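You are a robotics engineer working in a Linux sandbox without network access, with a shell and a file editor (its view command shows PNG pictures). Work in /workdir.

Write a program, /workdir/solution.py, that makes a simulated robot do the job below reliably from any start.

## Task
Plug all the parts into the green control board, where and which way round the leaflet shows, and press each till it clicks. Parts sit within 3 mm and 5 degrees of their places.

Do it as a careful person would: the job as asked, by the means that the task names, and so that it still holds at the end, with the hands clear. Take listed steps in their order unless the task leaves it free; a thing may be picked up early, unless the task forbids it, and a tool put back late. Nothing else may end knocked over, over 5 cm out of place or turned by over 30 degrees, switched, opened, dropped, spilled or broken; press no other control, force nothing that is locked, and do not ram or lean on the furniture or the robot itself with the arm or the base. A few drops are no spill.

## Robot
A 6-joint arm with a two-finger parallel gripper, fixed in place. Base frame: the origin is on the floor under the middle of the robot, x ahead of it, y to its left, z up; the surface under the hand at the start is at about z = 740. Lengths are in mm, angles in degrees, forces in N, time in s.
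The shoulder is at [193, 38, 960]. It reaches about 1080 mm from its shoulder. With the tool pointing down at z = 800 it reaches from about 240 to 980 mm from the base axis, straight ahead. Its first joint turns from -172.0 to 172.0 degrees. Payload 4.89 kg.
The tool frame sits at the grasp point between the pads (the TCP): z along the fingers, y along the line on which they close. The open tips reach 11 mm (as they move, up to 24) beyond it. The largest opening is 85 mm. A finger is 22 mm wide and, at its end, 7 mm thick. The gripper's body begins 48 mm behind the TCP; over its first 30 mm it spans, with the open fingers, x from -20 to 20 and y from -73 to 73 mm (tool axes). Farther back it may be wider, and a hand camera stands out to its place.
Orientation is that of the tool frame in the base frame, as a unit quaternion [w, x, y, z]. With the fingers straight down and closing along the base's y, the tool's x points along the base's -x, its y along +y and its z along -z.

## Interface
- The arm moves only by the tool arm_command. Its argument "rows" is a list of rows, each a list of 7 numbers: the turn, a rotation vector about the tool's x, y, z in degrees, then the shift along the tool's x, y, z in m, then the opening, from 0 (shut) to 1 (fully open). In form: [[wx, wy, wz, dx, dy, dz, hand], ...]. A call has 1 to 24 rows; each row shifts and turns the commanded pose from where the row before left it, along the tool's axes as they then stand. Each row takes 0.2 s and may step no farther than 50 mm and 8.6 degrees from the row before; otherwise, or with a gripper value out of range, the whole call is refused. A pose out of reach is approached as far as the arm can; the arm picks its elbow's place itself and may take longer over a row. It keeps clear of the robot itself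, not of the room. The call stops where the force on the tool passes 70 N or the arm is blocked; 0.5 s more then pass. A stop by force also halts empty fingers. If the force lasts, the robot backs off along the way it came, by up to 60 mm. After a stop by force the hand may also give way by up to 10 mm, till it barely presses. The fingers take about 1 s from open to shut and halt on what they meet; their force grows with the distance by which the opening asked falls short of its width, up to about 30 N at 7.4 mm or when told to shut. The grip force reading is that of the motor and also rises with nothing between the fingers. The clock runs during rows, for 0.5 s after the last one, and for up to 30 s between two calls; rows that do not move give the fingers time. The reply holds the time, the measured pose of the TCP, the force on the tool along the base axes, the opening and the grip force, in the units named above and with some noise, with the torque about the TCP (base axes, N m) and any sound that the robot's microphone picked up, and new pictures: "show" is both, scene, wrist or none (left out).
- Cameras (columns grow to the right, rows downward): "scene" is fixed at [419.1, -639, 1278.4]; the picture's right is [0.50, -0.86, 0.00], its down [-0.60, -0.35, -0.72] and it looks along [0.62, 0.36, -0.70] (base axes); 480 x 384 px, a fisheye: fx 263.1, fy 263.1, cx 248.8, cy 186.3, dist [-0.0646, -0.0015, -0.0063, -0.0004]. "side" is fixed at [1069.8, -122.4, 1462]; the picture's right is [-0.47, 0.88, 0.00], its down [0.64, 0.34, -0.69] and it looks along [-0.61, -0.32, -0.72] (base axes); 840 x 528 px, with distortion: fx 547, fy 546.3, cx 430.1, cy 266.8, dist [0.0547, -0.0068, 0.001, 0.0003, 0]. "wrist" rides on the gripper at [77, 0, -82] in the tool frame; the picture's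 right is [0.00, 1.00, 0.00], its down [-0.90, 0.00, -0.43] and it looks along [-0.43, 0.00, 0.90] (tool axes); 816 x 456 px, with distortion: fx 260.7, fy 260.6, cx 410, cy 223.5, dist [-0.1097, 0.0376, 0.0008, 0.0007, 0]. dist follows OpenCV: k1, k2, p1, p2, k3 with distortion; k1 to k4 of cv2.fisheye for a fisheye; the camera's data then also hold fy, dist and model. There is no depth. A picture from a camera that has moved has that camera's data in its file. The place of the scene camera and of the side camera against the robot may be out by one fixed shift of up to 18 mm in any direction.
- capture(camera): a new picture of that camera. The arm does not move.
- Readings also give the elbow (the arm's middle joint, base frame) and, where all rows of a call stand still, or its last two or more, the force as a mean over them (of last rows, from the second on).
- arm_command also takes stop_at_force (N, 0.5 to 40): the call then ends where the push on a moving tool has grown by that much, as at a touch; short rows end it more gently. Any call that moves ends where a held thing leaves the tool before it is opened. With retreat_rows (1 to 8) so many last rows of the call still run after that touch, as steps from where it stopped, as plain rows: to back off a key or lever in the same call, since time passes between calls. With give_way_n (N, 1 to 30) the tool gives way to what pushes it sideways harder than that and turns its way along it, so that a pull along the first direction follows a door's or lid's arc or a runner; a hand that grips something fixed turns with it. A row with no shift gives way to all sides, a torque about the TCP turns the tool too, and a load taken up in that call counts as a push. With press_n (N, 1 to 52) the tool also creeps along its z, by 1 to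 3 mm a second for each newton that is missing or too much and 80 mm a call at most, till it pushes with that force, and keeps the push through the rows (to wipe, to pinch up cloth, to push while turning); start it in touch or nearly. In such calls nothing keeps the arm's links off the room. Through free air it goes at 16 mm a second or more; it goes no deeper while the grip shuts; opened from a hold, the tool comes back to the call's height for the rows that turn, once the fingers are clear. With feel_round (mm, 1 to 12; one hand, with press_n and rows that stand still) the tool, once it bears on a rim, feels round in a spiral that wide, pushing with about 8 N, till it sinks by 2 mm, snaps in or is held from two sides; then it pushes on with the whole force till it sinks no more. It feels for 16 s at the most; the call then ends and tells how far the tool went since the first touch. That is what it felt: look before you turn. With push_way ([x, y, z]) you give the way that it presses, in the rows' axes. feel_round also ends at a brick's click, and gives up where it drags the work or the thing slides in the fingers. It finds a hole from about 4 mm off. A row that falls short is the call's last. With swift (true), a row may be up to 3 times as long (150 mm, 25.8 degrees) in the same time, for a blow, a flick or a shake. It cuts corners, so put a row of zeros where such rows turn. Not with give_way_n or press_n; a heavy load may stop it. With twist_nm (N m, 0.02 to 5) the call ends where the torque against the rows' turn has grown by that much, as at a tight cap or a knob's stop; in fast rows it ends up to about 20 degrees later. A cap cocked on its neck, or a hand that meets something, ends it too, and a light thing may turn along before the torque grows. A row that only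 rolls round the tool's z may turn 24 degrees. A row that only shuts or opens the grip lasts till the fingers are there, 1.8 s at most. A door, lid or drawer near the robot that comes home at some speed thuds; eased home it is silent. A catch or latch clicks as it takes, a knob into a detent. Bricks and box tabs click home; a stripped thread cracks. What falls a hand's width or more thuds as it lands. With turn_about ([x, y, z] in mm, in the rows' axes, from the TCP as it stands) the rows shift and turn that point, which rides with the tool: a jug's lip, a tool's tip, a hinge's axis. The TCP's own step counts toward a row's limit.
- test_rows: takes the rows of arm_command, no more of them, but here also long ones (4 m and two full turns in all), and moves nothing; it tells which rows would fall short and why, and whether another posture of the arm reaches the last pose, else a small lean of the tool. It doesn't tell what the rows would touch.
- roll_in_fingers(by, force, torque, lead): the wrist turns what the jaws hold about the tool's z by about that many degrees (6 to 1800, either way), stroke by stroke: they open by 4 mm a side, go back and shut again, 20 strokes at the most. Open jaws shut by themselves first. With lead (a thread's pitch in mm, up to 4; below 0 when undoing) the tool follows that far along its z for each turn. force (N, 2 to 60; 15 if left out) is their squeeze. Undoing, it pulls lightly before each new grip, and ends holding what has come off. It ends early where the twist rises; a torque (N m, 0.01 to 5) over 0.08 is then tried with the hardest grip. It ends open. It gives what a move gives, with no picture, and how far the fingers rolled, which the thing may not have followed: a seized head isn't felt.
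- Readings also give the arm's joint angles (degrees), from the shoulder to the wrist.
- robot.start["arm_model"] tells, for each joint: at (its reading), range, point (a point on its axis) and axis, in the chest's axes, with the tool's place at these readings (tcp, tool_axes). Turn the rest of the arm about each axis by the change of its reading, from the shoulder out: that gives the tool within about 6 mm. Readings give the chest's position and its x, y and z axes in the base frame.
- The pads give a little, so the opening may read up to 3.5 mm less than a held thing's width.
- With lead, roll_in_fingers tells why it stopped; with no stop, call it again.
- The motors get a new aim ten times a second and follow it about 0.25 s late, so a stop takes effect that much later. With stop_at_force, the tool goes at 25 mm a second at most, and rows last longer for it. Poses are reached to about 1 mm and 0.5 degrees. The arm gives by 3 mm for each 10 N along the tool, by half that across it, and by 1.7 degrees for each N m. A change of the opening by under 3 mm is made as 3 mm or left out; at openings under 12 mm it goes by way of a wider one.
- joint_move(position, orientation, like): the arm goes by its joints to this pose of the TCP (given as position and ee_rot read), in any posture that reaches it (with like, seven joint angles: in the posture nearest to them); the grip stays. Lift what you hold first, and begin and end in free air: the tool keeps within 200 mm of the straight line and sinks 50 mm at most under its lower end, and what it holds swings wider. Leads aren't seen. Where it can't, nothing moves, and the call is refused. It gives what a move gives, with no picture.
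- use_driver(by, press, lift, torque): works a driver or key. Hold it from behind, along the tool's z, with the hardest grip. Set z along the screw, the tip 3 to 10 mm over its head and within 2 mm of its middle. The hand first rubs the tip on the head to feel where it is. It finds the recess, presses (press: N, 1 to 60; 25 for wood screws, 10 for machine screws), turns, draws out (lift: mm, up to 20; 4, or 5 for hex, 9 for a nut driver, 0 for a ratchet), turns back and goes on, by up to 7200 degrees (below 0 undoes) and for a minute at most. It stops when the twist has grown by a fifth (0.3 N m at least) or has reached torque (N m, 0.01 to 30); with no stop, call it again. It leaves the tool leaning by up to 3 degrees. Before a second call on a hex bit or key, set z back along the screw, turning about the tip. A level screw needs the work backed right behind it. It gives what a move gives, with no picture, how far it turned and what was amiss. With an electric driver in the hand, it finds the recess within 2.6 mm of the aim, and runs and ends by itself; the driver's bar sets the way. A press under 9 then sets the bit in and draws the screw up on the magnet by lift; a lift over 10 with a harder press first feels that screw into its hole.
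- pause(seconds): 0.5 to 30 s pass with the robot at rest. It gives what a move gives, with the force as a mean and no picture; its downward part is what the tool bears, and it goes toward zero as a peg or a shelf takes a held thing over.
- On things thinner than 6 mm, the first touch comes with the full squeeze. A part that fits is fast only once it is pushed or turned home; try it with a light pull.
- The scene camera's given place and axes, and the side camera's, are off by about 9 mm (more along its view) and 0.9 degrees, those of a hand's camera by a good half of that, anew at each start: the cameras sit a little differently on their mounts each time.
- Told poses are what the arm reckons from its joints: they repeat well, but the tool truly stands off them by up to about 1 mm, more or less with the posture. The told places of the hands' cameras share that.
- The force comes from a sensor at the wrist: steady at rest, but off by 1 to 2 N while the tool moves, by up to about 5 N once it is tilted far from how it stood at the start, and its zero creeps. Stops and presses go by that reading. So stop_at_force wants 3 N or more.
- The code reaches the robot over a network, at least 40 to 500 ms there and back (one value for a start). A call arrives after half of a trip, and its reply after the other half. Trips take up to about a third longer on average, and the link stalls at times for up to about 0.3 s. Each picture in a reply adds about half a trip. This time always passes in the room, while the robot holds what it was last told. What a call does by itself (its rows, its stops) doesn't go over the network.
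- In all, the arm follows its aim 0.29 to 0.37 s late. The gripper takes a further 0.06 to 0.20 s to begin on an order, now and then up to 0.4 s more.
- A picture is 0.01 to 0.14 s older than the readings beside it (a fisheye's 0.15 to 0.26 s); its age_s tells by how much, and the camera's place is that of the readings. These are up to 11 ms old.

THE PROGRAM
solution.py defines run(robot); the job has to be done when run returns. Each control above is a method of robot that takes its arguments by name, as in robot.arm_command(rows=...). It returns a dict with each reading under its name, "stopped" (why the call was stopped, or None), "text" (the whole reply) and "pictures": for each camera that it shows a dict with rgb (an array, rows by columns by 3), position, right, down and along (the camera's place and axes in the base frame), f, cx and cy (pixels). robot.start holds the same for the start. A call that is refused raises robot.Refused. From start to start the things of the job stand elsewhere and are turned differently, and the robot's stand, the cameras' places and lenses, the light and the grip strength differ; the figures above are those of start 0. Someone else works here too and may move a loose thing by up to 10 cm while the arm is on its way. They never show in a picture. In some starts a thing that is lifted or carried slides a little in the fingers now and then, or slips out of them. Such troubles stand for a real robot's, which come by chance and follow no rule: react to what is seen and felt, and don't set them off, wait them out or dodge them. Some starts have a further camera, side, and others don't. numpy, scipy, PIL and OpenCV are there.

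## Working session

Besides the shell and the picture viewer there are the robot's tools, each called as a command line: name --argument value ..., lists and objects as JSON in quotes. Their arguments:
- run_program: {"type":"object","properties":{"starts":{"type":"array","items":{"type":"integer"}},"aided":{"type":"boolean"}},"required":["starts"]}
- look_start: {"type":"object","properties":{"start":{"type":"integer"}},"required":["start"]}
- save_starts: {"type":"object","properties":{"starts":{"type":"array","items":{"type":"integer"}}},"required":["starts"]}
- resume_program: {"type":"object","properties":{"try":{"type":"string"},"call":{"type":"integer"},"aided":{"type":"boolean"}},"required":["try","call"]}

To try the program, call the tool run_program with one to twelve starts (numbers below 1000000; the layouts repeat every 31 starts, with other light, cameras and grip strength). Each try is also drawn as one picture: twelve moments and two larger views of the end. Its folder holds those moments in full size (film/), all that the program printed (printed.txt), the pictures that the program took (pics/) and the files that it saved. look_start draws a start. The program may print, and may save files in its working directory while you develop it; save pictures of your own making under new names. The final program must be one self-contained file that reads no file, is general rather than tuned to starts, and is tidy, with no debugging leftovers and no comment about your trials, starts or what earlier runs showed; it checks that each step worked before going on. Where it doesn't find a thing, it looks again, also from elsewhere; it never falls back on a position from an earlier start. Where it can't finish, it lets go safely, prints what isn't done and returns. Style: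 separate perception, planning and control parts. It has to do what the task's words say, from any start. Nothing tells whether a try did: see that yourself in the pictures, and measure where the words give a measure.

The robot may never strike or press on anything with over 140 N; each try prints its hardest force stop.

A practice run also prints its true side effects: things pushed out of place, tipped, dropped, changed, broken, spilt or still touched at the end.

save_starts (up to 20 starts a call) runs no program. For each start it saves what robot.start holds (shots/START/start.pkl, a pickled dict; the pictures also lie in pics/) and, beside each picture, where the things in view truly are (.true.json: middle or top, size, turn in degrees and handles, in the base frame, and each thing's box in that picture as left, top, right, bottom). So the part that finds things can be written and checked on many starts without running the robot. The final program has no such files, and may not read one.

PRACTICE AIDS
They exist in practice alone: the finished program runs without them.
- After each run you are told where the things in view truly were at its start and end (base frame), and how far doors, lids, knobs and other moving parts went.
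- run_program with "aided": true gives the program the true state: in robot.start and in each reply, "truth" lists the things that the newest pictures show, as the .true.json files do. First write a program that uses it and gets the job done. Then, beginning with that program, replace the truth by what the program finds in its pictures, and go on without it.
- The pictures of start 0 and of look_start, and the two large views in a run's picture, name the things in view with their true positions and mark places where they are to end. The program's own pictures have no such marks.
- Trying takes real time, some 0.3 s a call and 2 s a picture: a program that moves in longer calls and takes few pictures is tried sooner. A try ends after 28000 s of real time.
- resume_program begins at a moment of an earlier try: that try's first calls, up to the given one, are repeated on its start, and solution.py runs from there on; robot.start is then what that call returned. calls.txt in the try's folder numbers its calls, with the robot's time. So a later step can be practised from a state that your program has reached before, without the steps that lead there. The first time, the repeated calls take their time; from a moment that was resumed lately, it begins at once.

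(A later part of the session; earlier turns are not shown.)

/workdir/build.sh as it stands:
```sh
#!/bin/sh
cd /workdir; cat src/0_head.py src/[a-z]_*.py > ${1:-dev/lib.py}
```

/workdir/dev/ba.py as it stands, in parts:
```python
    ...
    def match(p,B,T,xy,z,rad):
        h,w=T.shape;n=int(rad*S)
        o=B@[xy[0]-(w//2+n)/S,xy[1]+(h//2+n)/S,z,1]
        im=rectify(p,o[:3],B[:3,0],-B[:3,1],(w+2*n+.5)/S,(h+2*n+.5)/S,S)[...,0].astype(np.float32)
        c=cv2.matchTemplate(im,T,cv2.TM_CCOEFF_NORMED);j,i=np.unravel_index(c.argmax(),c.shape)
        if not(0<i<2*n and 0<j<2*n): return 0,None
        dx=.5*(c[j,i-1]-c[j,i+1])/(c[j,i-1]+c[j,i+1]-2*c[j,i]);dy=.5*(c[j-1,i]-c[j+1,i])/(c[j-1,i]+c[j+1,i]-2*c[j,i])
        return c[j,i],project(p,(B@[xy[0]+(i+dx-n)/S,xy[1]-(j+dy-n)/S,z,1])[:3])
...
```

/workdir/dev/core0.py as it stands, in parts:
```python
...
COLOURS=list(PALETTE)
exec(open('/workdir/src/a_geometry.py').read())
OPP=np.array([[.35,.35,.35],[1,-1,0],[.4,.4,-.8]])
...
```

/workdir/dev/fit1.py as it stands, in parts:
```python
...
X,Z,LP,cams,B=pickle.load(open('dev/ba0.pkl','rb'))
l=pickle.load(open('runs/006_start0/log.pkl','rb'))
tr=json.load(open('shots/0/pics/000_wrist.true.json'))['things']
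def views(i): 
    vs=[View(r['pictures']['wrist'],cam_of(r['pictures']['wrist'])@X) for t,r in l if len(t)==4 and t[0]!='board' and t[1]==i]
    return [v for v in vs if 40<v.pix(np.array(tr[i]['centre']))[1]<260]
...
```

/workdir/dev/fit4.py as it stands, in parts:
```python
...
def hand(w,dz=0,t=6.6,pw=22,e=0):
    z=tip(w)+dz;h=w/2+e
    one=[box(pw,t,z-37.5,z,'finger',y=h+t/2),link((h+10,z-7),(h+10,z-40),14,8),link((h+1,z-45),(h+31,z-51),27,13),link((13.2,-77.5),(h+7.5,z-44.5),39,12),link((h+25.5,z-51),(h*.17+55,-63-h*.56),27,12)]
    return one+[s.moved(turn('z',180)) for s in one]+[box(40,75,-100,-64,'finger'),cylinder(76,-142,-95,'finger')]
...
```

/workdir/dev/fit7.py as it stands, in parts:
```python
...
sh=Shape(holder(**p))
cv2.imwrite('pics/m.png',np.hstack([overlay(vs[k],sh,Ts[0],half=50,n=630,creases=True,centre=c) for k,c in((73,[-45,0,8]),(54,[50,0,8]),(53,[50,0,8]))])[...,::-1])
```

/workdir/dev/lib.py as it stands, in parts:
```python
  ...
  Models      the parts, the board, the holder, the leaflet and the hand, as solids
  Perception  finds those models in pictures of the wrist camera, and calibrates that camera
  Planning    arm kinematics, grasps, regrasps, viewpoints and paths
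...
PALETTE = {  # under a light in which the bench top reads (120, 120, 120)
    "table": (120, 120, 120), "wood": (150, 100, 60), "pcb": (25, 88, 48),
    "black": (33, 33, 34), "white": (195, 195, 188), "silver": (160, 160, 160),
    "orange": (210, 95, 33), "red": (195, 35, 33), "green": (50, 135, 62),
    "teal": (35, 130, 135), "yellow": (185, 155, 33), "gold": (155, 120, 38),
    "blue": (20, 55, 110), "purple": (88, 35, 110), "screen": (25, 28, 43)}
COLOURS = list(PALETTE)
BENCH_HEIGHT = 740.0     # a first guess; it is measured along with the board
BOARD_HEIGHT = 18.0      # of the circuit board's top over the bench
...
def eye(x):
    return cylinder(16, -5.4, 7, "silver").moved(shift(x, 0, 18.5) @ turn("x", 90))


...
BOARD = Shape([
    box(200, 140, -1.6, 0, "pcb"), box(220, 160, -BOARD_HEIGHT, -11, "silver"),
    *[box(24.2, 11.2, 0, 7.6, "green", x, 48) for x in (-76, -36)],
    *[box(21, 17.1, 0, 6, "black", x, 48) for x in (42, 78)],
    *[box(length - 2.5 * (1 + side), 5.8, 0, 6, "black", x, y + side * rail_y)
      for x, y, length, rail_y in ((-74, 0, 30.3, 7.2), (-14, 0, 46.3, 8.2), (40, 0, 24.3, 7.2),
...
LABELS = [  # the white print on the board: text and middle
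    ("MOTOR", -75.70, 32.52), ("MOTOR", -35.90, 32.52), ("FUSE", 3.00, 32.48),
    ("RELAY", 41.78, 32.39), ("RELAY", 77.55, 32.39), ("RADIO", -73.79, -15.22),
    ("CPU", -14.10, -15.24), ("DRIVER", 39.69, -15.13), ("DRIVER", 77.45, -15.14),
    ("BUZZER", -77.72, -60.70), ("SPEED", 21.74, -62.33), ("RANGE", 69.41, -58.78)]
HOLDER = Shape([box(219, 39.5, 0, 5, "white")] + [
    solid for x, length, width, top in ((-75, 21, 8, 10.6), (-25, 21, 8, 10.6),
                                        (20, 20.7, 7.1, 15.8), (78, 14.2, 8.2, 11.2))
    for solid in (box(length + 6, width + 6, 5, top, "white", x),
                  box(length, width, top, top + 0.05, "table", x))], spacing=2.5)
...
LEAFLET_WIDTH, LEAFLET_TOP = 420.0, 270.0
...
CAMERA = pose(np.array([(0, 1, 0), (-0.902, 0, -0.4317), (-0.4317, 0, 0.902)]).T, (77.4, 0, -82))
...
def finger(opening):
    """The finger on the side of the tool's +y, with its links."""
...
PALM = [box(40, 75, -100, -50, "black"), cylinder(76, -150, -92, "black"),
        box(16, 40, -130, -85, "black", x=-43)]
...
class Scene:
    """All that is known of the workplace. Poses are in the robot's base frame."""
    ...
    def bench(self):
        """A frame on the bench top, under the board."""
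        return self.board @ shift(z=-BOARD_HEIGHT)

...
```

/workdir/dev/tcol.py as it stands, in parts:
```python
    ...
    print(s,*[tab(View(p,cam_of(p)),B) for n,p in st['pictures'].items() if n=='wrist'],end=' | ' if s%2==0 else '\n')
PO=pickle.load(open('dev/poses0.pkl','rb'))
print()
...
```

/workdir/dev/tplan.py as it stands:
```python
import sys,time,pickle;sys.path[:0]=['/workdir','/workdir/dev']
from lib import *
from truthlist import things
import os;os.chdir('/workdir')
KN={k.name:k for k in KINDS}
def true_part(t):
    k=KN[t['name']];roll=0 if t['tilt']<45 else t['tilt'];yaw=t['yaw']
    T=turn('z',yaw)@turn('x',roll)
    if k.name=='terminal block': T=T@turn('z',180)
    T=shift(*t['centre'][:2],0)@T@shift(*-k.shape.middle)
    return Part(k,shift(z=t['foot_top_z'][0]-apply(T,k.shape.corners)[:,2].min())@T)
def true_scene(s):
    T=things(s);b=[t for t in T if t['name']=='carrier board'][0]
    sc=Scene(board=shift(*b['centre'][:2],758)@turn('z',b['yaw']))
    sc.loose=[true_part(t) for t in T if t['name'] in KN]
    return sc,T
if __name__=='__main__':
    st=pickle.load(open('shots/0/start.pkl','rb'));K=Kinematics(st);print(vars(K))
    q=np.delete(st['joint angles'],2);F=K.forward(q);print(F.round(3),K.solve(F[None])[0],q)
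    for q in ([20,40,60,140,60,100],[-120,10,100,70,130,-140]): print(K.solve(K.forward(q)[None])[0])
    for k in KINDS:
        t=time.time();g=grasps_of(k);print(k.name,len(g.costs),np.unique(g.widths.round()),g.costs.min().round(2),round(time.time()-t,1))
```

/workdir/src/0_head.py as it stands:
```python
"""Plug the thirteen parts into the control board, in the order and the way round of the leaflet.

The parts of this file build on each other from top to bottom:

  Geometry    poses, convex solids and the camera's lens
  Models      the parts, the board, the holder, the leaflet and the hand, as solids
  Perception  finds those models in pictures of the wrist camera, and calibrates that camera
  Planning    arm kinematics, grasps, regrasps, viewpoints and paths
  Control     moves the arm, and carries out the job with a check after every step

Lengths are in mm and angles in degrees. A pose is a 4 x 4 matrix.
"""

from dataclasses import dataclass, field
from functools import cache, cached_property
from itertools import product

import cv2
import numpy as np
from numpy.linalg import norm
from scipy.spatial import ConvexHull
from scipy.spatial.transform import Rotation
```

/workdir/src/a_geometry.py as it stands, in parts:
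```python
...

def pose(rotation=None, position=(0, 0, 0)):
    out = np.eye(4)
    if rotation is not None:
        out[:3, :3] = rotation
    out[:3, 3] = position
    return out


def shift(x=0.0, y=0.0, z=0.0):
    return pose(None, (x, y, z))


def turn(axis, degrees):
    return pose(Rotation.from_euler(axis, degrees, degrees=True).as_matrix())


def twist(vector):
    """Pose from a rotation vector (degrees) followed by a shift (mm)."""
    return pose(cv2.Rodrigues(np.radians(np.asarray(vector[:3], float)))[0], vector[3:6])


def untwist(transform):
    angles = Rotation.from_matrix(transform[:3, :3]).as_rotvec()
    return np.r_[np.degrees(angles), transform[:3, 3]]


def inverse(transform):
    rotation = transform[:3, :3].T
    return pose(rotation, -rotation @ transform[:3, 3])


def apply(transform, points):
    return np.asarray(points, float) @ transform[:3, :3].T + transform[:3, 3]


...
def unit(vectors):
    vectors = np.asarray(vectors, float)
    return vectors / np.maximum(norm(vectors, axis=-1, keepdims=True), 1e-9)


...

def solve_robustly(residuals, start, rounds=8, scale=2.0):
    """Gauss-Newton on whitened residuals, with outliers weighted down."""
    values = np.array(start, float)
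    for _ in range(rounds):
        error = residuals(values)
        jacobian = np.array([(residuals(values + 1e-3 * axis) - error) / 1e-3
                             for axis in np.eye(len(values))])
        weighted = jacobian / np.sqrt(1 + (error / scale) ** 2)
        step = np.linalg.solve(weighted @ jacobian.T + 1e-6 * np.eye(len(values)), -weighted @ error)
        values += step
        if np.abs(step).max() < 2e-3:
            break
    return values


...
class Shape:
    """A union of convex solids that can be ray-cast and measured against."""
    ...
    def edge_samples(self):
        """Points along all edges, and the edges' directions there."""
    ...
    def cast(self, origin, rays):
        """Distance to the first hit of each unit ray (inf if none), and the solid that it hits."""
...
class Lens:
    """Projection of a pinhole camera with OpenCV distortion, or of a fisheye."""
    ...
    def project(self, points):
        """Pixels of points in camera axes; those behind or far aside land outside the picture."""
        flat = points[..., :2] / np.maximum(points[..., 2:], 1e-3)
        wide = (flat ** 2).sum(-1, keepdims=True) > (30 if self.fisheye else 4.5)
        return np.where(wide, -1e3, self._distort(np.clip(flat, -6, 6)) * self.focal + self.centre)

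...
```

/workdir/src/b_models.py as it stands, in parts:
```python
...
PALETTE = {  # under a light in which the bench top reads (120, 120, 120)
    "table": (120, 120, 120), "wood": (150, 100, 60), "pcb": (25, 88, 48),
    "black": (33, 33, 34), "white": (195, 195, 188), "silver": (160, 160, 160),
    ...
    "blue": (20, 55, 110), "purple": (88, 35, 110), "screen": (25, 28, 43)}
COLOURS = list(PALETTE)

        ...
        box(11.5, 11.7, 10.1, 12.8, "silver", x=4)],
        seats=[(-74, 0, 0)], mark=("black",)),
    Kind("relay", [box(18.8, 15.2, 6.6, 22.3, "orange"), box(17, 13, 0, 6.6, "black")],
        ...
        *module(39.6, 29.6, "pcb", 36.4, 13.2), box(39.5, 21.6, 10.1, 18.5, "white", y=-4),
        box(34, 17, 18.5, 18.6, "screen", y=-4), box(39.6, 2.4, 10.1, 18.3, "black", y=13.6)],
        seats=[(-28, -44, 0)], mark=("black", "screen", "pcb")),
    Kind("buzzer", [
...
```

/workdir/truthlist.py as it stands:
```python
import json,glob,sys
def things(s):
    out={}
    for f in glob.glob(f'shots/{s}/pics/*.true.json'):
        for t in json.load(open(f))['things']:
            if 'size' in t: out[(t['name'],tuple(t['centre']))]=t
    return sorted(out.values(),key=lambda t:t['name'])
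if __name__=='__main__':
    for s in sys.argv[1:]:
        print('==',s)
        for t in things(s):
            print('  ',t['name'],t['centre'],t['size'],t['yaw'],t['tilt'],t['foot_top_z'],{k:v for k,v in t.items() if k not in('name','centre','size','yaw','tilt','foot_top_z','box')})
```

```bash
cd /workdir; cat > src/c_perception.py <<'E'


# ======================================================================================
# Perception: colours and outlines of the models, matched against pictures
# ======================================================================================

MISMATCH = 5.0           # the most that one pixel of the wrong colour can cost
GROUND = [COLOURS.index("table"), COLOURS.index("wood")]


@cache
def colour_table():
    """How unlikely each colour of the palette is to look like this, in any shade and glare."""
    levels = (np.arange(48, dtype=np.float32) + 0.5) / 3
    seen = np.stack(np.meshgrid(levels, levels, levels, indexing="ij"), -1).reshape(-1, 3)
    table = np.full((len(seen), len(COLOURS)), MISMATCH, np.float32)
    for index, (name, colour) in enumerate(PALETTE.items()):
        glares = (0,) if name in ("table", "white", "silver") else np.arange(0, 9, 1.0) ** 2
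        noise = 0.22 if name in ("table", "white", "black") else 0.36
        for shade, glare in product(np.exp(np.arange(-1.3, 0.6, 0.06)), glares):
            below, above = (0.7, 0.3) if name == "silver" else (0.4, 0.17)
            rarity = (np.log(shade) / (below if shade < 1 else above)) ** 2 / 2 + glare / 18
            if rarity < MISMATCH:
                look = np.sqrt(np.float32(colour) * shade + glare).clip(0, 15.9).astype(np.float32)
                misfit = ((seen - look) ** 2).sum(1) / (2 * noise ** 2)
                table[:, index] = np.minimum(table[:, index], rarity + misfit)
    return table.reshape(48, 48, 48, -1)


def colour_costs(colours):
    cells = (np.sqrt(colours.clip(0, 255)) * 3).astype(int)
    return colour_table()[cells[..., 0], cells[..., 1], cells[..., 2]]


class Camera:
    """What is learnt of a camera: how it truly sits on its mount, and its colour balance."""

    def __init__(self):
        self.correction = np.eye(4)
        self.gain = np.array([0.85, 0.95, 0.88])

    def view(self, picture, opening=None, scene=None):
        view = View(self, picture, opening)
        if scene is not None and scene.board is not None:
            self._balance(view, scene)
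        view.rgb *= np.float32(self.gain)
        return view

    def _balance(self, view, scene):
        """Set the gains so that the bench round the board looks as in the palette."""
        points = np.array(list(product(range(-300, 301, 6), range(-300, 301, 6), [0])))
        points = apply(scene.bench, points[(np.abs(points) > (125, 95, 0)).any(1)])
        if scene.leaflet is not None:
            points = points[apply(inverse(scene.leaflet), points)[:, 1] < -10]
        colours, seen = view.sample(points[None])
        balanced = colours[seen] * self.gain
        grey = colours[seen][np.ptp(balanced, axis=1) < 0.22 * balanced.mean(1)]
        if len(grey) > 150:
            level = grey.mean(1)
            usual = np.abs(level / np.percentile(level, 62) - 1) < 0.07
            self.gain = np.divide(PALETTE["table"], np.median(grey[usual], 0))


class View:
    """One picture with its camera's pose; for the wrist camera, with the hand masked out."""

    def __init__(self, camera, picture, opening):
        self.camera, self.lens = camera, Lens(picture)
        self.rgb = picture["rgb"].astype(np.float32)
        left, _, right = np.linalg.svd(np.array([picture[k] for k in ("right", "down", "along")]).T)
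        self.told = pose(left @ right, picture["position"])
        self.free = np.zeros(self.rgb.shape[:2], np.uint8)
        self.free[2:-2, 2:-2] = 1
        if opening is not None:
            fingers = finger(opening)
            for solid in [*fingers, *[s.moved(turn("z", 180)) for s in fingers], *PALM[:1]]:
                pixels = self.pixels(apply(self.tool, Shape([solid], 4).edge_samples[0]))
                pixels = pixels[pixels[:, 0] > -1e3]
                if len(pixels):
                    cv2.fillConvexPoly(self.free, cv2.convexHull(np.int32(pixels + 0.5)), 0)
            self.free = cv2.erode(self.free, np.ones((3, 3), np.uint8))

    @property
    def pose(self):
        return self.told @ self.camera.correction

    @property
    def tool(self):
        return self.told @ inverse(CAMERA)

    @property
    def origin(self):
        return self.pose[:3, 3]

    def pixels(self, points):
        return self.lens.project(apply(inverse(self.pose), points))

    def read(self, pixels):
        """Colours at a grid of pixels, and which of them show the room and not the hand."""
        columns, rows = np.float32(pixels[..., 0]), np.float32(pixels[..., 1])
        return (cv2.remap(self.rgb, columns, rows, cv2.INTER_CUBIC),
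                cv2.remap(self.free, columns, rows, cv2.INTER_NEAREST) > 0)

    def sample(self, points):
        return self.read(self.pixels(points))

    def flat(self, frame, half_size, cell):
        """The picture laid onto the frame's plane z = 0: rows run along its y, columns along x."""
        x, y = np.meshgrid(*[np.arange(-round(half / cell), round(half / cell) + 1) * cell
                             for half in np.broadcast_to(half_size, 2)])
        return self.sample(apply(frame, np.stack([x, y, 0 * x], -1)))

    def shows(self, point, radius):
        """The share of a level ring round the point that is in view."""
        angles = np.linspace(0, 2 * np.pi, 12, endpoint=False)
        return self.sample((point + radius * np.c_[np.cos(angles), np.sin(angles), 0 * angles])[None])[1].mean()

    def resolution(self, point):
        return self.lens.focal[0] / norm(point - self.origin)


def first_hits(things, origin, points):
    """For the rays through the points: the distance to the nearest thing, and its colour."""
    rays = unit(points - origin)
    depths, colours = np.full(len(rays), np.inf), np.full(len(rays), GROUND[0])
    for shape, at in things:
        centre = apply(at, shape.middle) - origin
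        near = np.flatnonzero(norm(np.cross(rays, centre), axis=1) < shape.radius)
        if len(near):
            depth, solid = shape.cast(apply(inverse(at), origin), rays[near] @ at[:3, :3])
            closer = depth < depths[near]
            depths[near[closer]], colours[near[closer]] = depth[closer], shape.colours[solid[closer]]
    return depths, colours


# ---- flat things: the board, the leaflet and the holder ----

def mosaic(views, frame, half_size, cell, feature):
    """The mean over the views of a feature of the colours on a plane; 0 where none shows it."""
    total, count = 0.0, 1e-6
    for view in views:
        colours, seen = view.flat(frame, half_size, cell)
        total, count = total + feature(colours) * seen[..., None], count + seen[..., None]
    return np.float32(total / count)


def match_flat(image, template, cell, yaws, x_range, y_range):
    """The best score of a template on a mosaic, and its pose there, turned about the middle."""
    middle = (np.array(image.shape[1::-1]) - 1) / 2
    half = (np.array(template.shape[1::-1]) - 1) / 2
    low = np.array([x_range[0], y_range[0]]) / cell - half
    size = np.int32(np.array([x_range[1], y_range[1]]) / cell + half - low + 1)
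    best = (-np.inf, None)
    for yaw in yaws:
        rotation = turn("z", yaw)[:2, :2]
        turned = cv2.warpAffine(image, np.c_[rotation, middle + rotation @ low], size,
                                flags=cv2.INTER_LINEAR | cv2.WARP_INVERSE_MAP)
        _, score, _, where = cv2.minMaxLoc(cv2.matchTemplate(turned, template, cv2.TM_CCORR))
        if score > best[0]:
            best = (score, turn("z", yaw) @ shift(*(low + half + where) * cell))
    return best


def top_view(shape, half_size, cell):
    """The colour of the shape at each cell, seen from above; the bench's where it isn't."""
    x, y = np.meshgrid(*[np.arange(-round(h / cell), round(h / cell) + 1) * cell for h in half_size])
    _, colours = first_hits([(shape, np.eye(4))], np.array([0, 0, 5e3]), np.c_[x.flat, y.flat, 0 * x.ravel()])
    return colours.reshape(x.shape)


def share(mask):
    return np.float32(mask / mask.sum())


def brightness(colours):
    """Log of the brightness of grey things, as against the bench; 0 for coloured ones."""
    level = colours.mean(-1, keepdims=True) + 1
    grey = np.ptp(colours, axis=-1, keepdims=True) < 0.22 * level
    return np.log(level / PALETTE["table"][0]).clip(-0.5, 0.45) * grey


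def find_boards(views, centre, reach):
    """(score, pose) of what looks like the board within reach of a point, best first."""
    def green_and_dark(colours):
        red, green, blue = np.moveaxis(colours + 8, -1, 0)
        greenness = np.clip((green / np.maximum(red, 0.9 * blue) - 1.12) / 0.25, 0, 1)
        return np.stack([greenness, -np.log(green / 70).clip(-0.9, 0.2)], -1)

    cell = 3.0
    frame = shift(*centre[:2], BENCH_HEIGHT + BOARD_HEIGHT)
    image = mosaic(views, frame, reach + 200, cell, green_and_dark)
    colours = top_view(BOARD, (135, 105), cell)
    print_, sockets = (colours == COLOURS.index(name) for name in ("pcb", "black"))
    round_it = np.isin(colours, [GROUND[0], COLOURS.index("silver")])
    template = np.dstack([share(print_) - share(round_it), share(sockets) - share(print_)])
    density = cv2.blur(image[..., 0], (45, 45)) - cv2.blur(image[..., 0], (101, 101))
    found = []
    for _ in range(4):
        _, _, _, where = cv2.minMaxLoc(density)
        cv2.circle(density, where, 45, -1.0, -1)
        window = np.dstack([cv2.getRectSubPix(np.ascontiguousarray(layer), (141, 141), where)
                            for layer in np.moveaxis(image, -1, 0)])
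        score, at = match_flat(window, template, cell, range(0, 360, 3), (-45, 45), (-45, 45))
        found.append((score, frame @ shift(*(np.array(where) - (len(image) - 1) / 2) * cell) @ at))
    return sorted(found, key=lambda item: -item[0])


def find_leaflet(views, scene):
    """Score and pose of the leaflet, by its long white lower edge that faces the board."""
    cell = 3.0
    x, y = np.meshgrid(np.arange(-80, 81) * cell, np.arange(-24, 25) * cell)
    across = np.abs(x) < LEAFLET_WIDTH / 2
    template = (share(across & (y > 0) & (y < 14)) - share(across & (y < 0) & (y > -14))
                + 0.5 * share(across & (y > 45)) - 0.5 * share(across & (y < -14) & (y > -40))
                + 0.15 * share(across & (y > 0) & (y < 25)) - 0.15 * share(~across & (y > 0) & (y < 25)))
    image = mosaic(views, scene.bench, 540, cell, brightness)
    score, at = match_flat(image, template, cell, np.arange(0, 360, 1.5), (-150, 150), (90, 300))
    return score, scene.bench @ at


def find_holder(views, scene):
    """Score and pose of the white holder strip, with its x along the leaflet's."""
    cell = 2.0
    frame = scene.leaflet.copy()
    frame[:3, 3] = scene.bench[:3, 3] + (0, 0, 5)
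    x, y = np.meshgrid(np.arange(-62, 63) * cell, np.arange(-17, 18) * cell)
    inside = (np.abs(x) < HOLDER.high[0]) & (np.abs(y) < HOLDER.high[1])
    ends = np.abs(x) > HOLDER.high[0] - 14
    template = (share(inside) - share(~inside)
                + 0.3 * share(inside & ends) - 0.3 * share(~inside & ends & (np.abs(y) < 20)))
    image = mosaic(views, frame, 440, cell, brightness)
    rows, columns = np.mgrid[:len(image), :len(image)] * cell - 440
    points = apply(frame, np.stack([columns, rows, 0 * rows], -1))
    image[apply(inverse(scene.leaflet), points)[..., 1] > -10] = 0
    image[(np.abs(apply(inverse(scene.board), points)[..., :2]) < (112, 82)).all(-1)] = 0
    score, at = match_flat(image, template, cell, np.arange(-90, 90, 1.5), (-240, 240), (-300, 300))
    return score, frame @ at @ shift(z=-5)


# ---- the board's print, which fixes its pose and the camera's mount ----

LETTER_WIDTHS = {"I": 0.278, "M": 0.833, **dict.fromkeys("FLTZ", 0.611),
                 **dict.fromkeys("EPSVY", 0.667), **dict.fromkeys("ABCDNRU", 0.722),
                 **dict.fromkeys("GO", 0.778)}
PRINT_CELL = 0.25


@cache
def print_template(text):
    """The text in bold capitals, in the cells and the row order of View.flat."""
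    em, fine = 7.55, 16
    width, height, stroke = sum(LETTER_WIDTHS[c] for c in text) * em, 0.688 * em, 0.135 * em
    size = np.round((np.array([width, height]) / 2 + 1.5) / PRINT_CELL).astype(int) * 2 + 1
    canvas = np.zeros(size[::-1] * int(fine * PRINT_CELL), np.uint8)
    left = -width / 2
    for letter in text:
        glyph = cv2.putText(np.zeros((400, 400), np.uint8), letter, (50, 300),
                            cv2.FONT_HERSHEY_SIMPLEX, 10, 255)
        dots = np.argwhere(glyph)[:, ::-1]
        dots = (dots - dots.min(0) + 0.5) / (np.ptp(dots, axis=0) + 1)
        advance = LETTER_WIDTHS[letter] * em
        inset = (0.015 if letter in "AVYT" else 0.055) * em + stroke / 2
        dots = dots * (advance - 2 * inset, stroke - height) + (left + inset, (height - stroke) / 2)
        for dot in dots * fine + np.array(canvas.shape[::-1]) / 2 - 0.5:
            cv2.circle(canvas, np.int32(dot * 16), int(stroke * fine * 8), 255, -1, shift=4)
        left += advance
    return cv2.GaussianBlur(np.float32(cv2.resize(canvas, size, interpolation=cv2.INTER_AREA)), (0, 0), 1)


def read_labels(view, board, reach, things=()):
    """Points of the board's print, in its frame, and the pixels at which the view shows them."""
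    points, pixels = [], []
    for text, x, y in LABELS:
        template = print_template(text)
        half = (np.array(template.shape[::-1]) - 1) / 2 * PRINT_CELL
        frame = board @ shift(x, y)
        outline = apply(frame, list(product(np.linspace(1.5 - half[0], half[0] - 1.5, 7), (-2, 2), [0])))
        if (view.resolution(frame[:3, 3]) < 0.9 or not view.sample(outline[None])[1].all()
                or np.isfinite(first_hits(things, view.origin, outline)[0]).any()):
            continue
        patch = view.flat(frame, half + reach, PRINT_CELL)[0][..., 0].copy()
        scores = cv2.matchTemplate(patch, template, cv2.TM_CCOEFF_NORMED)
        _, score, _, (column, row) = cv2.minMaxLoc(scores)
        if score > 0.68 and 0 < column < scores.shape[1] - 1 and 0 < row < len(scores) - 1:
            peak = np.add((column, row), (vertex(*scores[row, column - 1:column + 2]),
                                          vertex(*scores[row - 1:row + 2, column])))
            points.append((x, y, 0))
            pixels.append(view.pixels(apply(frame, [*(peak * PRINT_CELL - reach), 0])))
    return np.reshape(points, (-1, 3)), np.reshape(pixels, (-1, 2))


def vertex(before, peak, after):
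    """Where a parabola through three values, one step apart, has its top."""
    return 0.5 * (before - after) / np.minimum(before + after - 2 * peak, -1e-9)


def register_board(views, board, reach, things=(), calibrate=False):
    """The board's pose from its print, and how many labels agree; may also set the mount."""
    camera = views[0].camera
    agreeing = 0
    for radius in (reach, 2.0):
        sightings = [(view, *read_labels(view, board, radius, things)) for view in views]
        if sum(len(points) for _, points, _ in sightings) < 2:
            return board, 0

        def misses(values):
            at, mount = board @ twist([0, 0, *values[:4]]), camera.correction
            if calibrate:
                mount = twist(values[4:])
            return np.vstack([view.lens.project(apply(inverse(view.told @ mount) @ at, points)) - pixels
                              for view, points, pixels in sightings])

        doubts = [5, 20, 20, 10, 0.7, 0.7, 0.7, 5, 5, 5] if calibrate else [reach / 4, reach, reach, 1]
        start = np.r_[np.zeros(4), untwist(camera.correction)][:len(doubts)]
        values = solve_robustly(lambda v: np.r_[misses(v).ravel() / 0.3, v / doubts], start, 20)
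        agreeing = int((norm(misses(values), axis=1) < 1.5).sum())
        board = board @ twist([0, 0, *values[:4]])
        if calibrate:
            camera.correction = twist(values[4:])
    return board, agreeing


# ---- solid things: poses from colours, then from outlines ----

def trace_outline(shape, at, view, reach, things):
    """Look for the shape's visible colour edges up to reach pixels aside of where they should be.

    Returns points of the shape, and for each the pixel found, the edge's normal and a weight.
    """
    origin = apply(inverse(at), view.origin)
    points, tangents = shape.edge_samples
    sights = points - origin
    sides = np.cross(tangents, unit(sights))
    keep = (norm(sides, axis=1) > 0.3) & (shape.cast(origin, unit(sights))[0] > norm(sights, axis=1) - 0.15)
    points, tangents, sides = points[keep], tangents[keep], unit(sides[keep])
    colours = []
    for side in (-0.25, 0.25):
        depth, solid = shape.cast(origin, unit(points + side * sides - origin))
        colours.append(np.where(np.isfinite(depth), shape.colours[solid], -1))
    world = apply(at, points)
    keep = (colours[0] != colours[1]) & (
        first_hits(things, view.origin, world)[0] > norm(world - view.origin, axis=1) - 4)
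    keep &= view.sample(world[None])[1][0] if len(world) else False
    if not keep.any():
        return np.zeros((0, 3)), np.zeros((0, 2)), np.zeros((0, 2)), np.zeros(0)
    points, colours = points[keep], np.array(colours)[:, keep]
    pixels = view.pixels(world[keep])
    along = unit(view.pixels(apply(at, points + 0.1 * tangents[keep])) - pixels)
    normals = along[:, ::-1] * (-1, 1)
    aside = view.pixels(apply(at, points + 0.1 * sides[keep])) - pixels
    normals *= np.sign((aside * normals).sum(1))[:, None]

    steps = np.arange(-reach - 2, reach + 2.1, 0.5)
    lines = pixels[:, None] + steps[:, None] * normals[:, None]
    profile = np.mean([view.read(lines + step * along[:, None])[0] for step in (-0.8, 0, 0.8)], 0)
    slope = norm(profile[:, 2:] - profile[:, :-2], axis=-1)
    slope = (slope[:, 1:-3] + 2 * slope[:, 2:-2] + slope[:, 3:-1]) / 4
    likeness = np.exp(-0.5 * colour_costs(profile))
    rows = np.arange(len(points))
    inner = likeness[rows, :, colours.max(0)]
    before, after = (np.where(colour[:, None] < 0, 1.15 - inner, likeness[rows, :, colour])
                     for colour in colours)
    strength = slope[:, 1:-1] / (slope[:, 1:-1] + 30) * np.sqrt(before[:, 1:-7] * after[:, 7:-1])
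    strength *= (slope[:, 1:-1] >= slope[:, 2:]) & (slope[:, 1:-1] > slope[:, :-2])
    strength *= view.read(lines)[1][:, 4:-4]
    best = (strength * np.exp(-(steps[4:-4] / (1.3 * reach)) ** 2)).argmax(1)
    weights = np.clip((strength[rows, best] - 0.05) / 0.22, 0, 1)
    offsets = steps[4 + best] + 0.5 * vertex(*(slope[rows, best + k] for k in range(3))).clip(-1, 1)
    return points, pixels + offsets[:, None] * normals, normals, weights


def refine(shape, at, views, doubts, things=(), axes=np.eye(3), reaches=(5, 3, 2, 1.5)):
    """Fit a pose to the outlines in the views.

    The doubts tell how far it may turn about and move along the given axes.
    """
    pivot = pose(axes, apply(at, shape.middle))
    local = inverse(pivot) @ at
    values = np.zeros(6)
    for reach in reaches:
        traces = [(view.lens, inverse(view.pose) @ pivot,
                   *trace_outline(shape, pivot @ twist(values) @ local, view, reach, things))
                  for view in views]

        def residuals(candidate):
            moved = twist(candidate) @ local
            misses = [((lens.project(apply(to_camera @ moved, points)) - pixels) * normals).sum(1) * weights
                      for lens, to_camera, points, pixels, normals, weights in traces]
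            return np.concatenate([np.concatenate(misses) / (0.3 * reach), 3 * candidate / doubts])

        values = solve_robustly(residuals, values, 4, 1.0, exact=6)
    return pivot @ twist(values) @ local


def outline_support(shape, at, view, things):
    """The share of the shape's outline that the view confirms, and how many points it shows."""
    points, pixels, _, weights = trace_outline(shape, at, view, 1.5, things)
    misses = norm(view.pixels(apply(at, points)) - pixels, axis=1)
    return (weights * np.exp(-(misses / 1.2) ** 2)).sum() / max(len(points), 1), len(points)


class Patch:
    """The colours that a view shows round a point, as evidence for something new there."""

    def __init__(self, view, centre, half_size, cell, things):
        self.origin, self.centre, self.cell = view.origin, centre, cell
        sight = unit(centre - view.origin)
        right = unit(np.cross(view.pose[:3, 1], sight))
        self.axes = np.array([right, np.cross(sight, right)])
        self.half = int(np.ceil(half_size / cell))
        steps = np.arange(-self.half, self.half + 1) * cell
        self.points = centre + np.stack(np.meshgrid(steps, steps), -1) @ self.axes
        colours, self.seen = view.sample(self.points)
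        self.costs = colour_costs(colours)
        self.depths, known = (values.reshape(self.seen.shape) for values in
                              first_hits(things, self.origin, self.points.reshape(-1, 3)))
        self.gains = (ground_costs(self.costs, known, 2.5 / cell)[..., None] - self.costs) * self.seen[..., None]

    def draw(self, shape, at, points):
        """Depth and colour (-1 where it misses) of the shape along the rays through the points."""
        rays = unit(points.reshape(-1, 3) - self.origin) @ at[:3, :3]
        depth, solid = shape.cast(apply(inverse(at), self.origin), rays)
        return depth, np.where(np.isfinite(depth), shape.colours[solid], -1)

    def search(self, shape, poses):
        """For poses centred on the patch: the evidence at the best shift, and that shift."""
        size = int(np.ceil(shape.radius / self.cell))
        inner = slice(self.half - size, self.half + size + 1)
        drawn = np.array([self.draw(shape, at, self.points[inner, inner])[1] for at in poses])
        scores = 0
        for colour in np.unique(shape.colours):
            windows = np.lib.stride_tricks.sliding_window_view(self.gains[..., colour], (2 * size + 1,) * 2)
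            scores = scores + np.float32(drawn == colour) @ windows.reshape(len(windows) ** 2, -1).T
        rows, columns = np.divmod(scores.argmax(1), len(windows))
        return scores.max(1) * self.cell ** 2, (np.c_[columns, rows] - inner.start) * self.cell @ self.axes

    def weigh(self, shape, at):
        """The evidence for the shape at this pose, and the share of its colours that match."""
        depth, colours = self.draw(shape, at, self.points)
        shown = np.flatnonzero((colours >= 0) & self.seen.ravel() & (depth < self.depths.ravel() + 4))
        gains, costs = (values.reshape(-1, len(COLOURS))[shown, colours[shown]]
                        for values in (self.gains, self.costs))
        return gains.sum() * self.cell ** 2, (1 - costs / MISMATCH).sum() / max(len(shown), 1)


def ground_costs(costs, known, slack):
    """How unlike the bench, or the known things within slack cells, each pixel is."""
    ground = np.minimum(costs[..., GROUND[0]], costs[..., GROUND[1]] + 0.7)
    kernel = np.ones((2 * int(slack) + 1,) * 2, np.uint8)
    for colour in np.unique(known):
        near = cv2.dilate(np.uint8(known == colour), kernel) > 0
        ground = np.where(near, np.minimum(ground, costs[..., colour]), ground)
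    return ground


@dataclass
class Verdict:
    evidence: float          # for the part as against the background, in mm squared
    colour: float            # share of its area that has the right colour
    outline: float           # share of its outline that is found

    @property
    def quality(self):
        return self.colour * self.outline

    @property
    def score(self):
        return max(self.evidence, 1.0) * (0.25 + self.quality)


def judge(shape, at, views, things):
    """How well the views, weighted by what they show of it, bear out a shape at a pose."""
    middle = apply(at, shape.middle)
    rows, weights = [], []
    for view in views:
        support, count = outline_support(shape, at, view, things)
        rows.append((*Patch(view, middle, shape.radius, 0.8, things).weigh(shape, at), support))
        weights.append(count * view.resolution(middle) + 1e-6)
    return Verdict(*np.average(rows, 0, weights))
E
python3 - <<'E'
s=open('/workdir/src/a_geometry.py').read()
s=s.replace('''def solve_robustly(residuals, start, rounds=8, scale=2.0):
    """Gauss-Newton on whitened residuals, with outliers weighted down."""''','''def solve_robustly(residuals, start, rounds, scale=2.0, exact=0):
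    """Gauss-Newton on whitened residuals; but for the last exact ones, outliers count less."""''')
s=s.replace('''        weighted = jacobian / np.sqrt(1 + (error / scale) ** 2)
''','''        weights = 1 / np.sqrt(1 + (error / scale) ** 2)
        weights[len(weights) - exact:] = 1
        weighted = jacobian * weights
''').replace("rounds, scale","rounds=8, scale")
open('/workdir/src/a_geometry.py','w').write(s)
E
./build.sh; cat > dev/dbg.py <<'E'
import sys,time,pickle,os,json;sys.path[:0]=['/workdir','/workdir/dev'];os.chdir('/workdir')
from lib import *
from tplan import true_part,true_scene,KN,things as truth_things
np.set_printoptions(precision=2,suppress=True,linewidth=160)
def crop(view,P,half,n):
    P=np.array(P,float);al=unit(P-view.origin);r=view.pose[:3,0];r=unit(r-al*(r@al));d=np.cross(al,r)
    g=(np.arange(n)+.5-n/2)*2*half/n;u,v=np.meshgrid(g,g)
    im,seen=view.sample(P+u[...,None]*r+v[...,None]*d);im[~seen]*=(1,.6,.6)
    im=((im.clip(0,255)/255.)**.75*255).astype(np.uint8)
    def to(Q):
        e=Q-view.origin;e=e/(e@al)[:,None]*norm(P-view.origin)
        return np.c_[e@r,e@d]*n/2/half+n/2-.5
    return im,to
def overlay(view,shape,T,half=None,n=236,things=(),text=''):
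    im,to=crop(view,apply(T,shape.middle),half or shape.radius*1.25,n)
    P,_,_,w=trace_outline(shape,T,view,1.5,things)
    for q,ww in zip(to(apply(T,P)),w): cv2.circle(im,(int(q[0]*16),int(q[1]*16)),15,(int(255*(1-ww)),int(255*ww),int(255*ww)),-1,cv2.LINE_AA,4)
    for i,t in enumerate(text.split('\n')): cv2.putText(im,t,(3,12+13*i),0,.4,(255,255,0),1,cv2.LINE_AA)
    return im
def sheet(ims,cols=8,name='pics/m.png'):
    ims=list(ims)+[ims[0]*0]*(-len(ims)%cols)
    cv2.imwrite(name,np.vstack([np.hstack(ims[i:i+cols]) for i in range(0,len(ims),cols)])[...,::-1])
E
cat > dev/t1.py <<'E'
from dbg import *
t=time.time();colour_table();print('lut',time.time()-t)
PO=pickle.load(open('dev/poses0.pkl','rb'));l=pickle.load(open('runs/006_start0/log.pkl','rb'))
tr=json.load(open('shots/0/pics/000_wrist.true.json'))['things']
cam=Camera();cam.correction=PO['X'];sc=Scene(board=PO['B'])
V=[cam.view(r['pictures']['wrist'],85,sc) for t,r in l]
import collections;D=collections.defaultdict(list)
items=[(tr[i]['name'],KN[tr[i]['name']].shape,PO[i]) for i in range(1,14) if i in PO]+[('board',BOARD,PO['B']),('holder',HOLDER,PO['H'])]
for n,sh,T in items:
    m=apply(T,sh.middle)
    for v in V:
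        if v.resolution(m)>1.5 and v.shows(m,15)==1:
            p=Patch(v,m,sh.radius,.7 if sh.radius<50 else 2,());d,c=p.draw(sh,T,p.points);c=c.reshape(p.seen.shape);rgb=v.sample(p.points)[0]
            for k in np.unique(c):
                mk=cv2.erode(np.uint8((c==k)&p.seen),np.ones((3,3)))>0
                if k>=0: D[n,COLOURS[k]].append(rgb[mk])
for (n,c),v in D.items():
    v=np.vstack(v)
    if len(v)<20: continue
    o=np.argsort(v.sum(1));N=len(v)
    cs=colour_costs(v);print(f'{n[:9]:9} {c:7}',*[np.median(v[o[int(N*a):int(N*(a+.1))]],0).astype(int) for a in(.05,.3,.6,.85)],'cost %.1f'%cs[:,COLOURS.index(c)].mean(),'tab %.1f wood %.1f'%(cs[:,0].mean(),cs[:,1].mean()))
for v in V[30:90:9]:
    c,s=v.flat(sc.bench@shift(-330,-150),(30,60),2)
    if s.sum()>100: print('wood',np.percentile(c[s],[10,50,90],axis=0).astype(int).tolist())
E
python3 dev/t1.py
```

```text
lut 9.637275457382202
processor black   [11  9 13] [19 17 19] [29 28 29] [46 42 40] cost 2.5 tab 4.9 wood 5.0
processor white   [59 56 57] [140 137 135] [158 157 153] [178 175 166] cost 1.7 tab 2.5 wood 5.0
processor silver  [41 43 58] [105  98  95] [132 124 121] [169 166 172] cost 1.7 tab 3.0 wood 5.0
processor blue    [ 7 15 32] [23 34 64] [30 46 85] [ 40  57 103] cost 3.3 tab 5.0 wood 5.0
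motor dri black   [17 15 16] [20 19 19] [24 22 22] [28 26 26] cost 1.5 tab 5.0 wood 5.0
motor dri silver  [35 31 34] [67 63 67] [90 85 86] [135 134 133] cost 1.7 tab 2.6 wood 5.0
motor dri yellow  [67 50 14] [129 102  21] [164 138  34] [179 151  44] cost 2.0 tab 5.0 wood 5.0
motor dri purple  [48 24 58] [64 33 74] [75 43 87] [89 62 98] cost 2.7 tab 4.9 wood 5.0
radio mod black   [20 18 20] [36 33 34] [42 39 41] [67 64 63] cost 1.7 tab 4.2 wood 5.0
radio mod silver  [10  7  9] [20 19 17] [25 23 23] [75 75 71] cost 3.8 tab 4.1 wood 5.0
radio mod gold    [65 45 10] [94 66 20] [114  82  26] [139 104  40] cost 1.9 tab 5.0 wood 4.9
relay     black   [19 17 18] [36 33 34] [44 40 42] [59 56 56] cost 1.7 tab 4.2 wood 5.0
relay     orange  [67 32 17] [134  62  29] [179  88  41] [190  96  61] cost 2.8 tab 5.0 wood 4.7
terminal  black   [30 31 28] [36 35 35] [40 38 40] [61 60 60] cost 1.4 tab 4.3 wood 5.0
terminal  green   [30 56 33] [49 98 53] [ 61 123  67] [ 73 137  78] cost 2.4 tab 5.0 wood 5.0
blade fus silver  [119 108 105] [136 125 121] [156 148 151] [183 196 191] cost 1.5 tab 3.5 wood 5.0
blade fus red     [122  31  30] [156  41  39] [173  47  45] [170  74  78] cost 2.5 tab 5.0 wood 5.0
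display m pcb     [0 5 1] [2 9 4] [12 14 11] [18 26 19] cost 4.7 tab 5.0 wood 5.0
display m black   [17 15 16] [22 20 20] [37 34 36] [52 49 49] cost 1.6 tab 4.5 wood 5.0
display m white   [24 23 21] [68 62 63] [173 171 165] [183 182 176] cost 2.5 tab 3.8 wood 5.0
display m screen  [ 8 13 23] [47 44 48] [56 52 54] [105  99  97] cost 3.9 tab 3.2 wood 5.0
buzzer    black   [23 22 23] [39 36 38] [47 44 46] [81 77 77] cost 1.7 tab 3.7 wood 5.0
distance  white   [96 90 85] [157 153 147] [177 174 168] [185 185 177] cost 1.7 tab 3.4 wood 5.0
distance  silver  [59 57 57] [67 66 66] [78 77 78] [91 91 92] cost 0.8 tab 1.3 wood 5.0
distance  teal    [ 39 101 107] [ 41 108 114] [ 45 113 118] [ 76 121 124] cost 2.1 tab 5.0 wood 5.0
speed kno yellow  [74 60 13] [112  93  20] [149 125  28] [171 143  33] cost 1.9 tab 5.0 wood 5.0
board     pcb     [15 50 31] [31 66 43] [45 78 54] [ 80 102  85] cost 3.3 tab 4.9 wood 5.0
board     black   [3 4 3] [13 13 12] [26 27 25] [39 44 39] cost 3.3 tab 4.8 wood 5.0
board     white   [14 14 12] [33 30 29] [61 56 52] [138 133 123] cost 4.2 tab 4.0 wood 5.0
board     silver  [70 66 67] [99 92 94] [122 113 116] [152 148 146] cost 0.9 tab 2.2 wood 5.0
board     green   [ 3 15  5] [22 26 20] [29 49 30] [51 88 53] cost 4.3 tab 5.0 wood 5.0
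holder    table   [42 39 37] [72 67 63] [98 93 87] [110 105 101] cost 2.4 tab 2.4 wood 5.0
holder    white   [116 109 103] [141 134 128] [168 162 156] [180 176 167] cost 1.6 tab 3.0 wood 5.0
wood [[147, 120, 97], [158, 132, 109], [169, 147, 125]]
wood [[130, 93, 62], [140, 104, 71], [152, 117, 79]]
wood [[154, 125, 98], [165, 135, 107], [170, 142, 112]]
```

```bash
cd /workdir; python3 - <<'E'
s=open('src/c_perception.py').read()
a=s.index('@cache\ndef colour_table');b=s.index('def colour_costs')
s=s[:a]+'''@cache
def colour_table():
    """How unlikely each colour of the palette is to look like this, in any shade and glare."""
    levels = ((np.arange(64, dtype=np.float32) + 0.5) / 4) ** 2
    seen = np.stack(np.meshgrid(levels, levels, levels, indexing="ij"), -1)
    level = seen.mean(-1)
    tint = seen - level[..., None]
    table = np.empty((*level.shape, len(COLOURS)), np.float32)
    for index, (name, colour) in enumerate(PALETTE.items()):
        own_level, own_tint = np.mean(colour), np.subtract(colour, np.mean(colour))
        shade = level / own_level
        if norm(own_tint) > 12:
            shade = np.clip(tint @ own_tint / (own_tint @ own_tint), 0.02, shade)
        elif name == "black":
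            shade = np.minimum(shade, 1.1)
        darker, lighter = SHADES.get(name, (0.65, 0.22))
        misfit = norm(tint - shade[..., None] * own_tint, axis=-1) / (2.0 + 0.03 * level)
        table[..., index] = (misfit ** 2 / 2 + (level - shade * own_level) / 18
                             + (np.log(shade) / np.where(shade < 1, darker, lighter)) ** 2 / 2)
    return np.minimum(table, MISMATCH)


'''+s[b:]
s=s.replace("* 3).astype(int)","* 4).astype(int)")
s=s.replace('''GROUND = [''','''SHADES = {"table": (0.4, 0.2), "wood": (0.4, 0.25), "black": (1.4, 0.3), "silver": (0.8, 0.35),
          "white": (0.45, 0.2)}  # spread of the log of the brightness, downward and upward
GROUND = [''')
open('src/c_perception.py','w').write(s)
s=open('src/b_models.py').read()
a=s.index('    "table": (120');b=s.index('COLOURS = ')
s=s[:a]+'''    "table": (120, 120, 120), "wood": (138, 102, 68), "pcb": (24, 68, 37),
    "black": (35, 34, 35), "white": (176, 173, 167), "silver": (130, 126, 125),
    "orange": (180, 80, 30), "red": (168, 34, 32), "green": (52, 120, 58),
    "teal": (36, 108, 114), "yellow": (162, 135, 28), "gold": (120, 86, 22),
    "blue": (22, 40, 84), "purple": (70, 35, 82)}
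'''+s[b:]
s=s.replace('18.6, "screen"','18.6, "black"').replace('mark=("black", "screen", "pcb")','mark=("black",)')
open('src/b_models.py','w').write(s)
E
./build.sh; python3 dev/t1.py | cut -c1-18,60-
```

```text
lut 0.247138261795
processor black   0] cost 1.2 tab 4.9 wood 5.0
processor white   78 175 166] cost 1.0 tab 1.6 wood 5.0
processor silver  69 166 172] cost 1.8 tab 2.4 wood 5.0
processor blue     103] cost 2.4 tab 5.0 wood 5.0
motor dri black   6] cost 0.3 tab 5.0 wood 5.0
motor dri silver   133] cost 1.4 tab 2.2 wood 5.0
motor dri yellow  79 151  44] cost 1.6 tab 5.0 wood 5.0
motor dri purple  8] cost 1.5 tab 4.9 wood 5.0
radio mod black   3] cost 0.9 tab 4.1 wood 5.0
radio mod silver  1] cost 2.4 tab 3.9 wood 5.0
radio mod gold    104  40] cost 1.1 tab 5.0 wood 5.0
relay     black   6] cost 0.8 tab 4.0 wood 5.0
relay     orange  90  96  61] cost 1.8 tab 5.0 wood 4.9
terminal  black   0] cost 0.8 tab 4.1 wood 5.0
terminal  green   137  78] cost 1.4 tab 5.0 wood 5.0
blade fus silver   [183 196 191] cost 1.8 tab 2.8 wood 5.0
blade fus red      [170  74  78] cost 1.7 tab 5.0 wood 5.0
display m pcb     t 4.6 tab 5.0 wood 5.0
display m black   8] cost 2.0 tab 3.3 wood 5.0
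display m white   182 176] cost 1.9 tab 2.9 wood 5.0
buzzer    black   7] cost 1.0 tab 3.5 wood 5.0
distance  white   85 185 177] cost 0.7 tab 2.2 wood 5.0
distance  silver  2] cost 0.5 tab 1.0 wood 5.0
distance  teal     [ 76 121 124] cost 1.4 tab 5.0 wood 5.0
speed kno yellow  71 143  33] cost 1.2 tab 5.0 wood 5.0
board     pcb       85] cost 2.8 tab 4.8 wood 5.0
board     black   cost 1.7 tab 4.8 wood 5.0
board     white    123] cost 3.7 tab 3.7 wood 5.0
board     silver  148 146] cost 0.9 tab 1.5 wood 5.0
board     green   3] cost 3.4 tab 5.0 wood 5.0
holder    table    101] cost 2.1 tab 2.1 wood 5.0
holder    white    [180 176 167] cost 0.5 tab 1.9 wood 5.0
wood [[147, 120, 9
wood [[130, 93, 62
wood [[154, 125, 9
```

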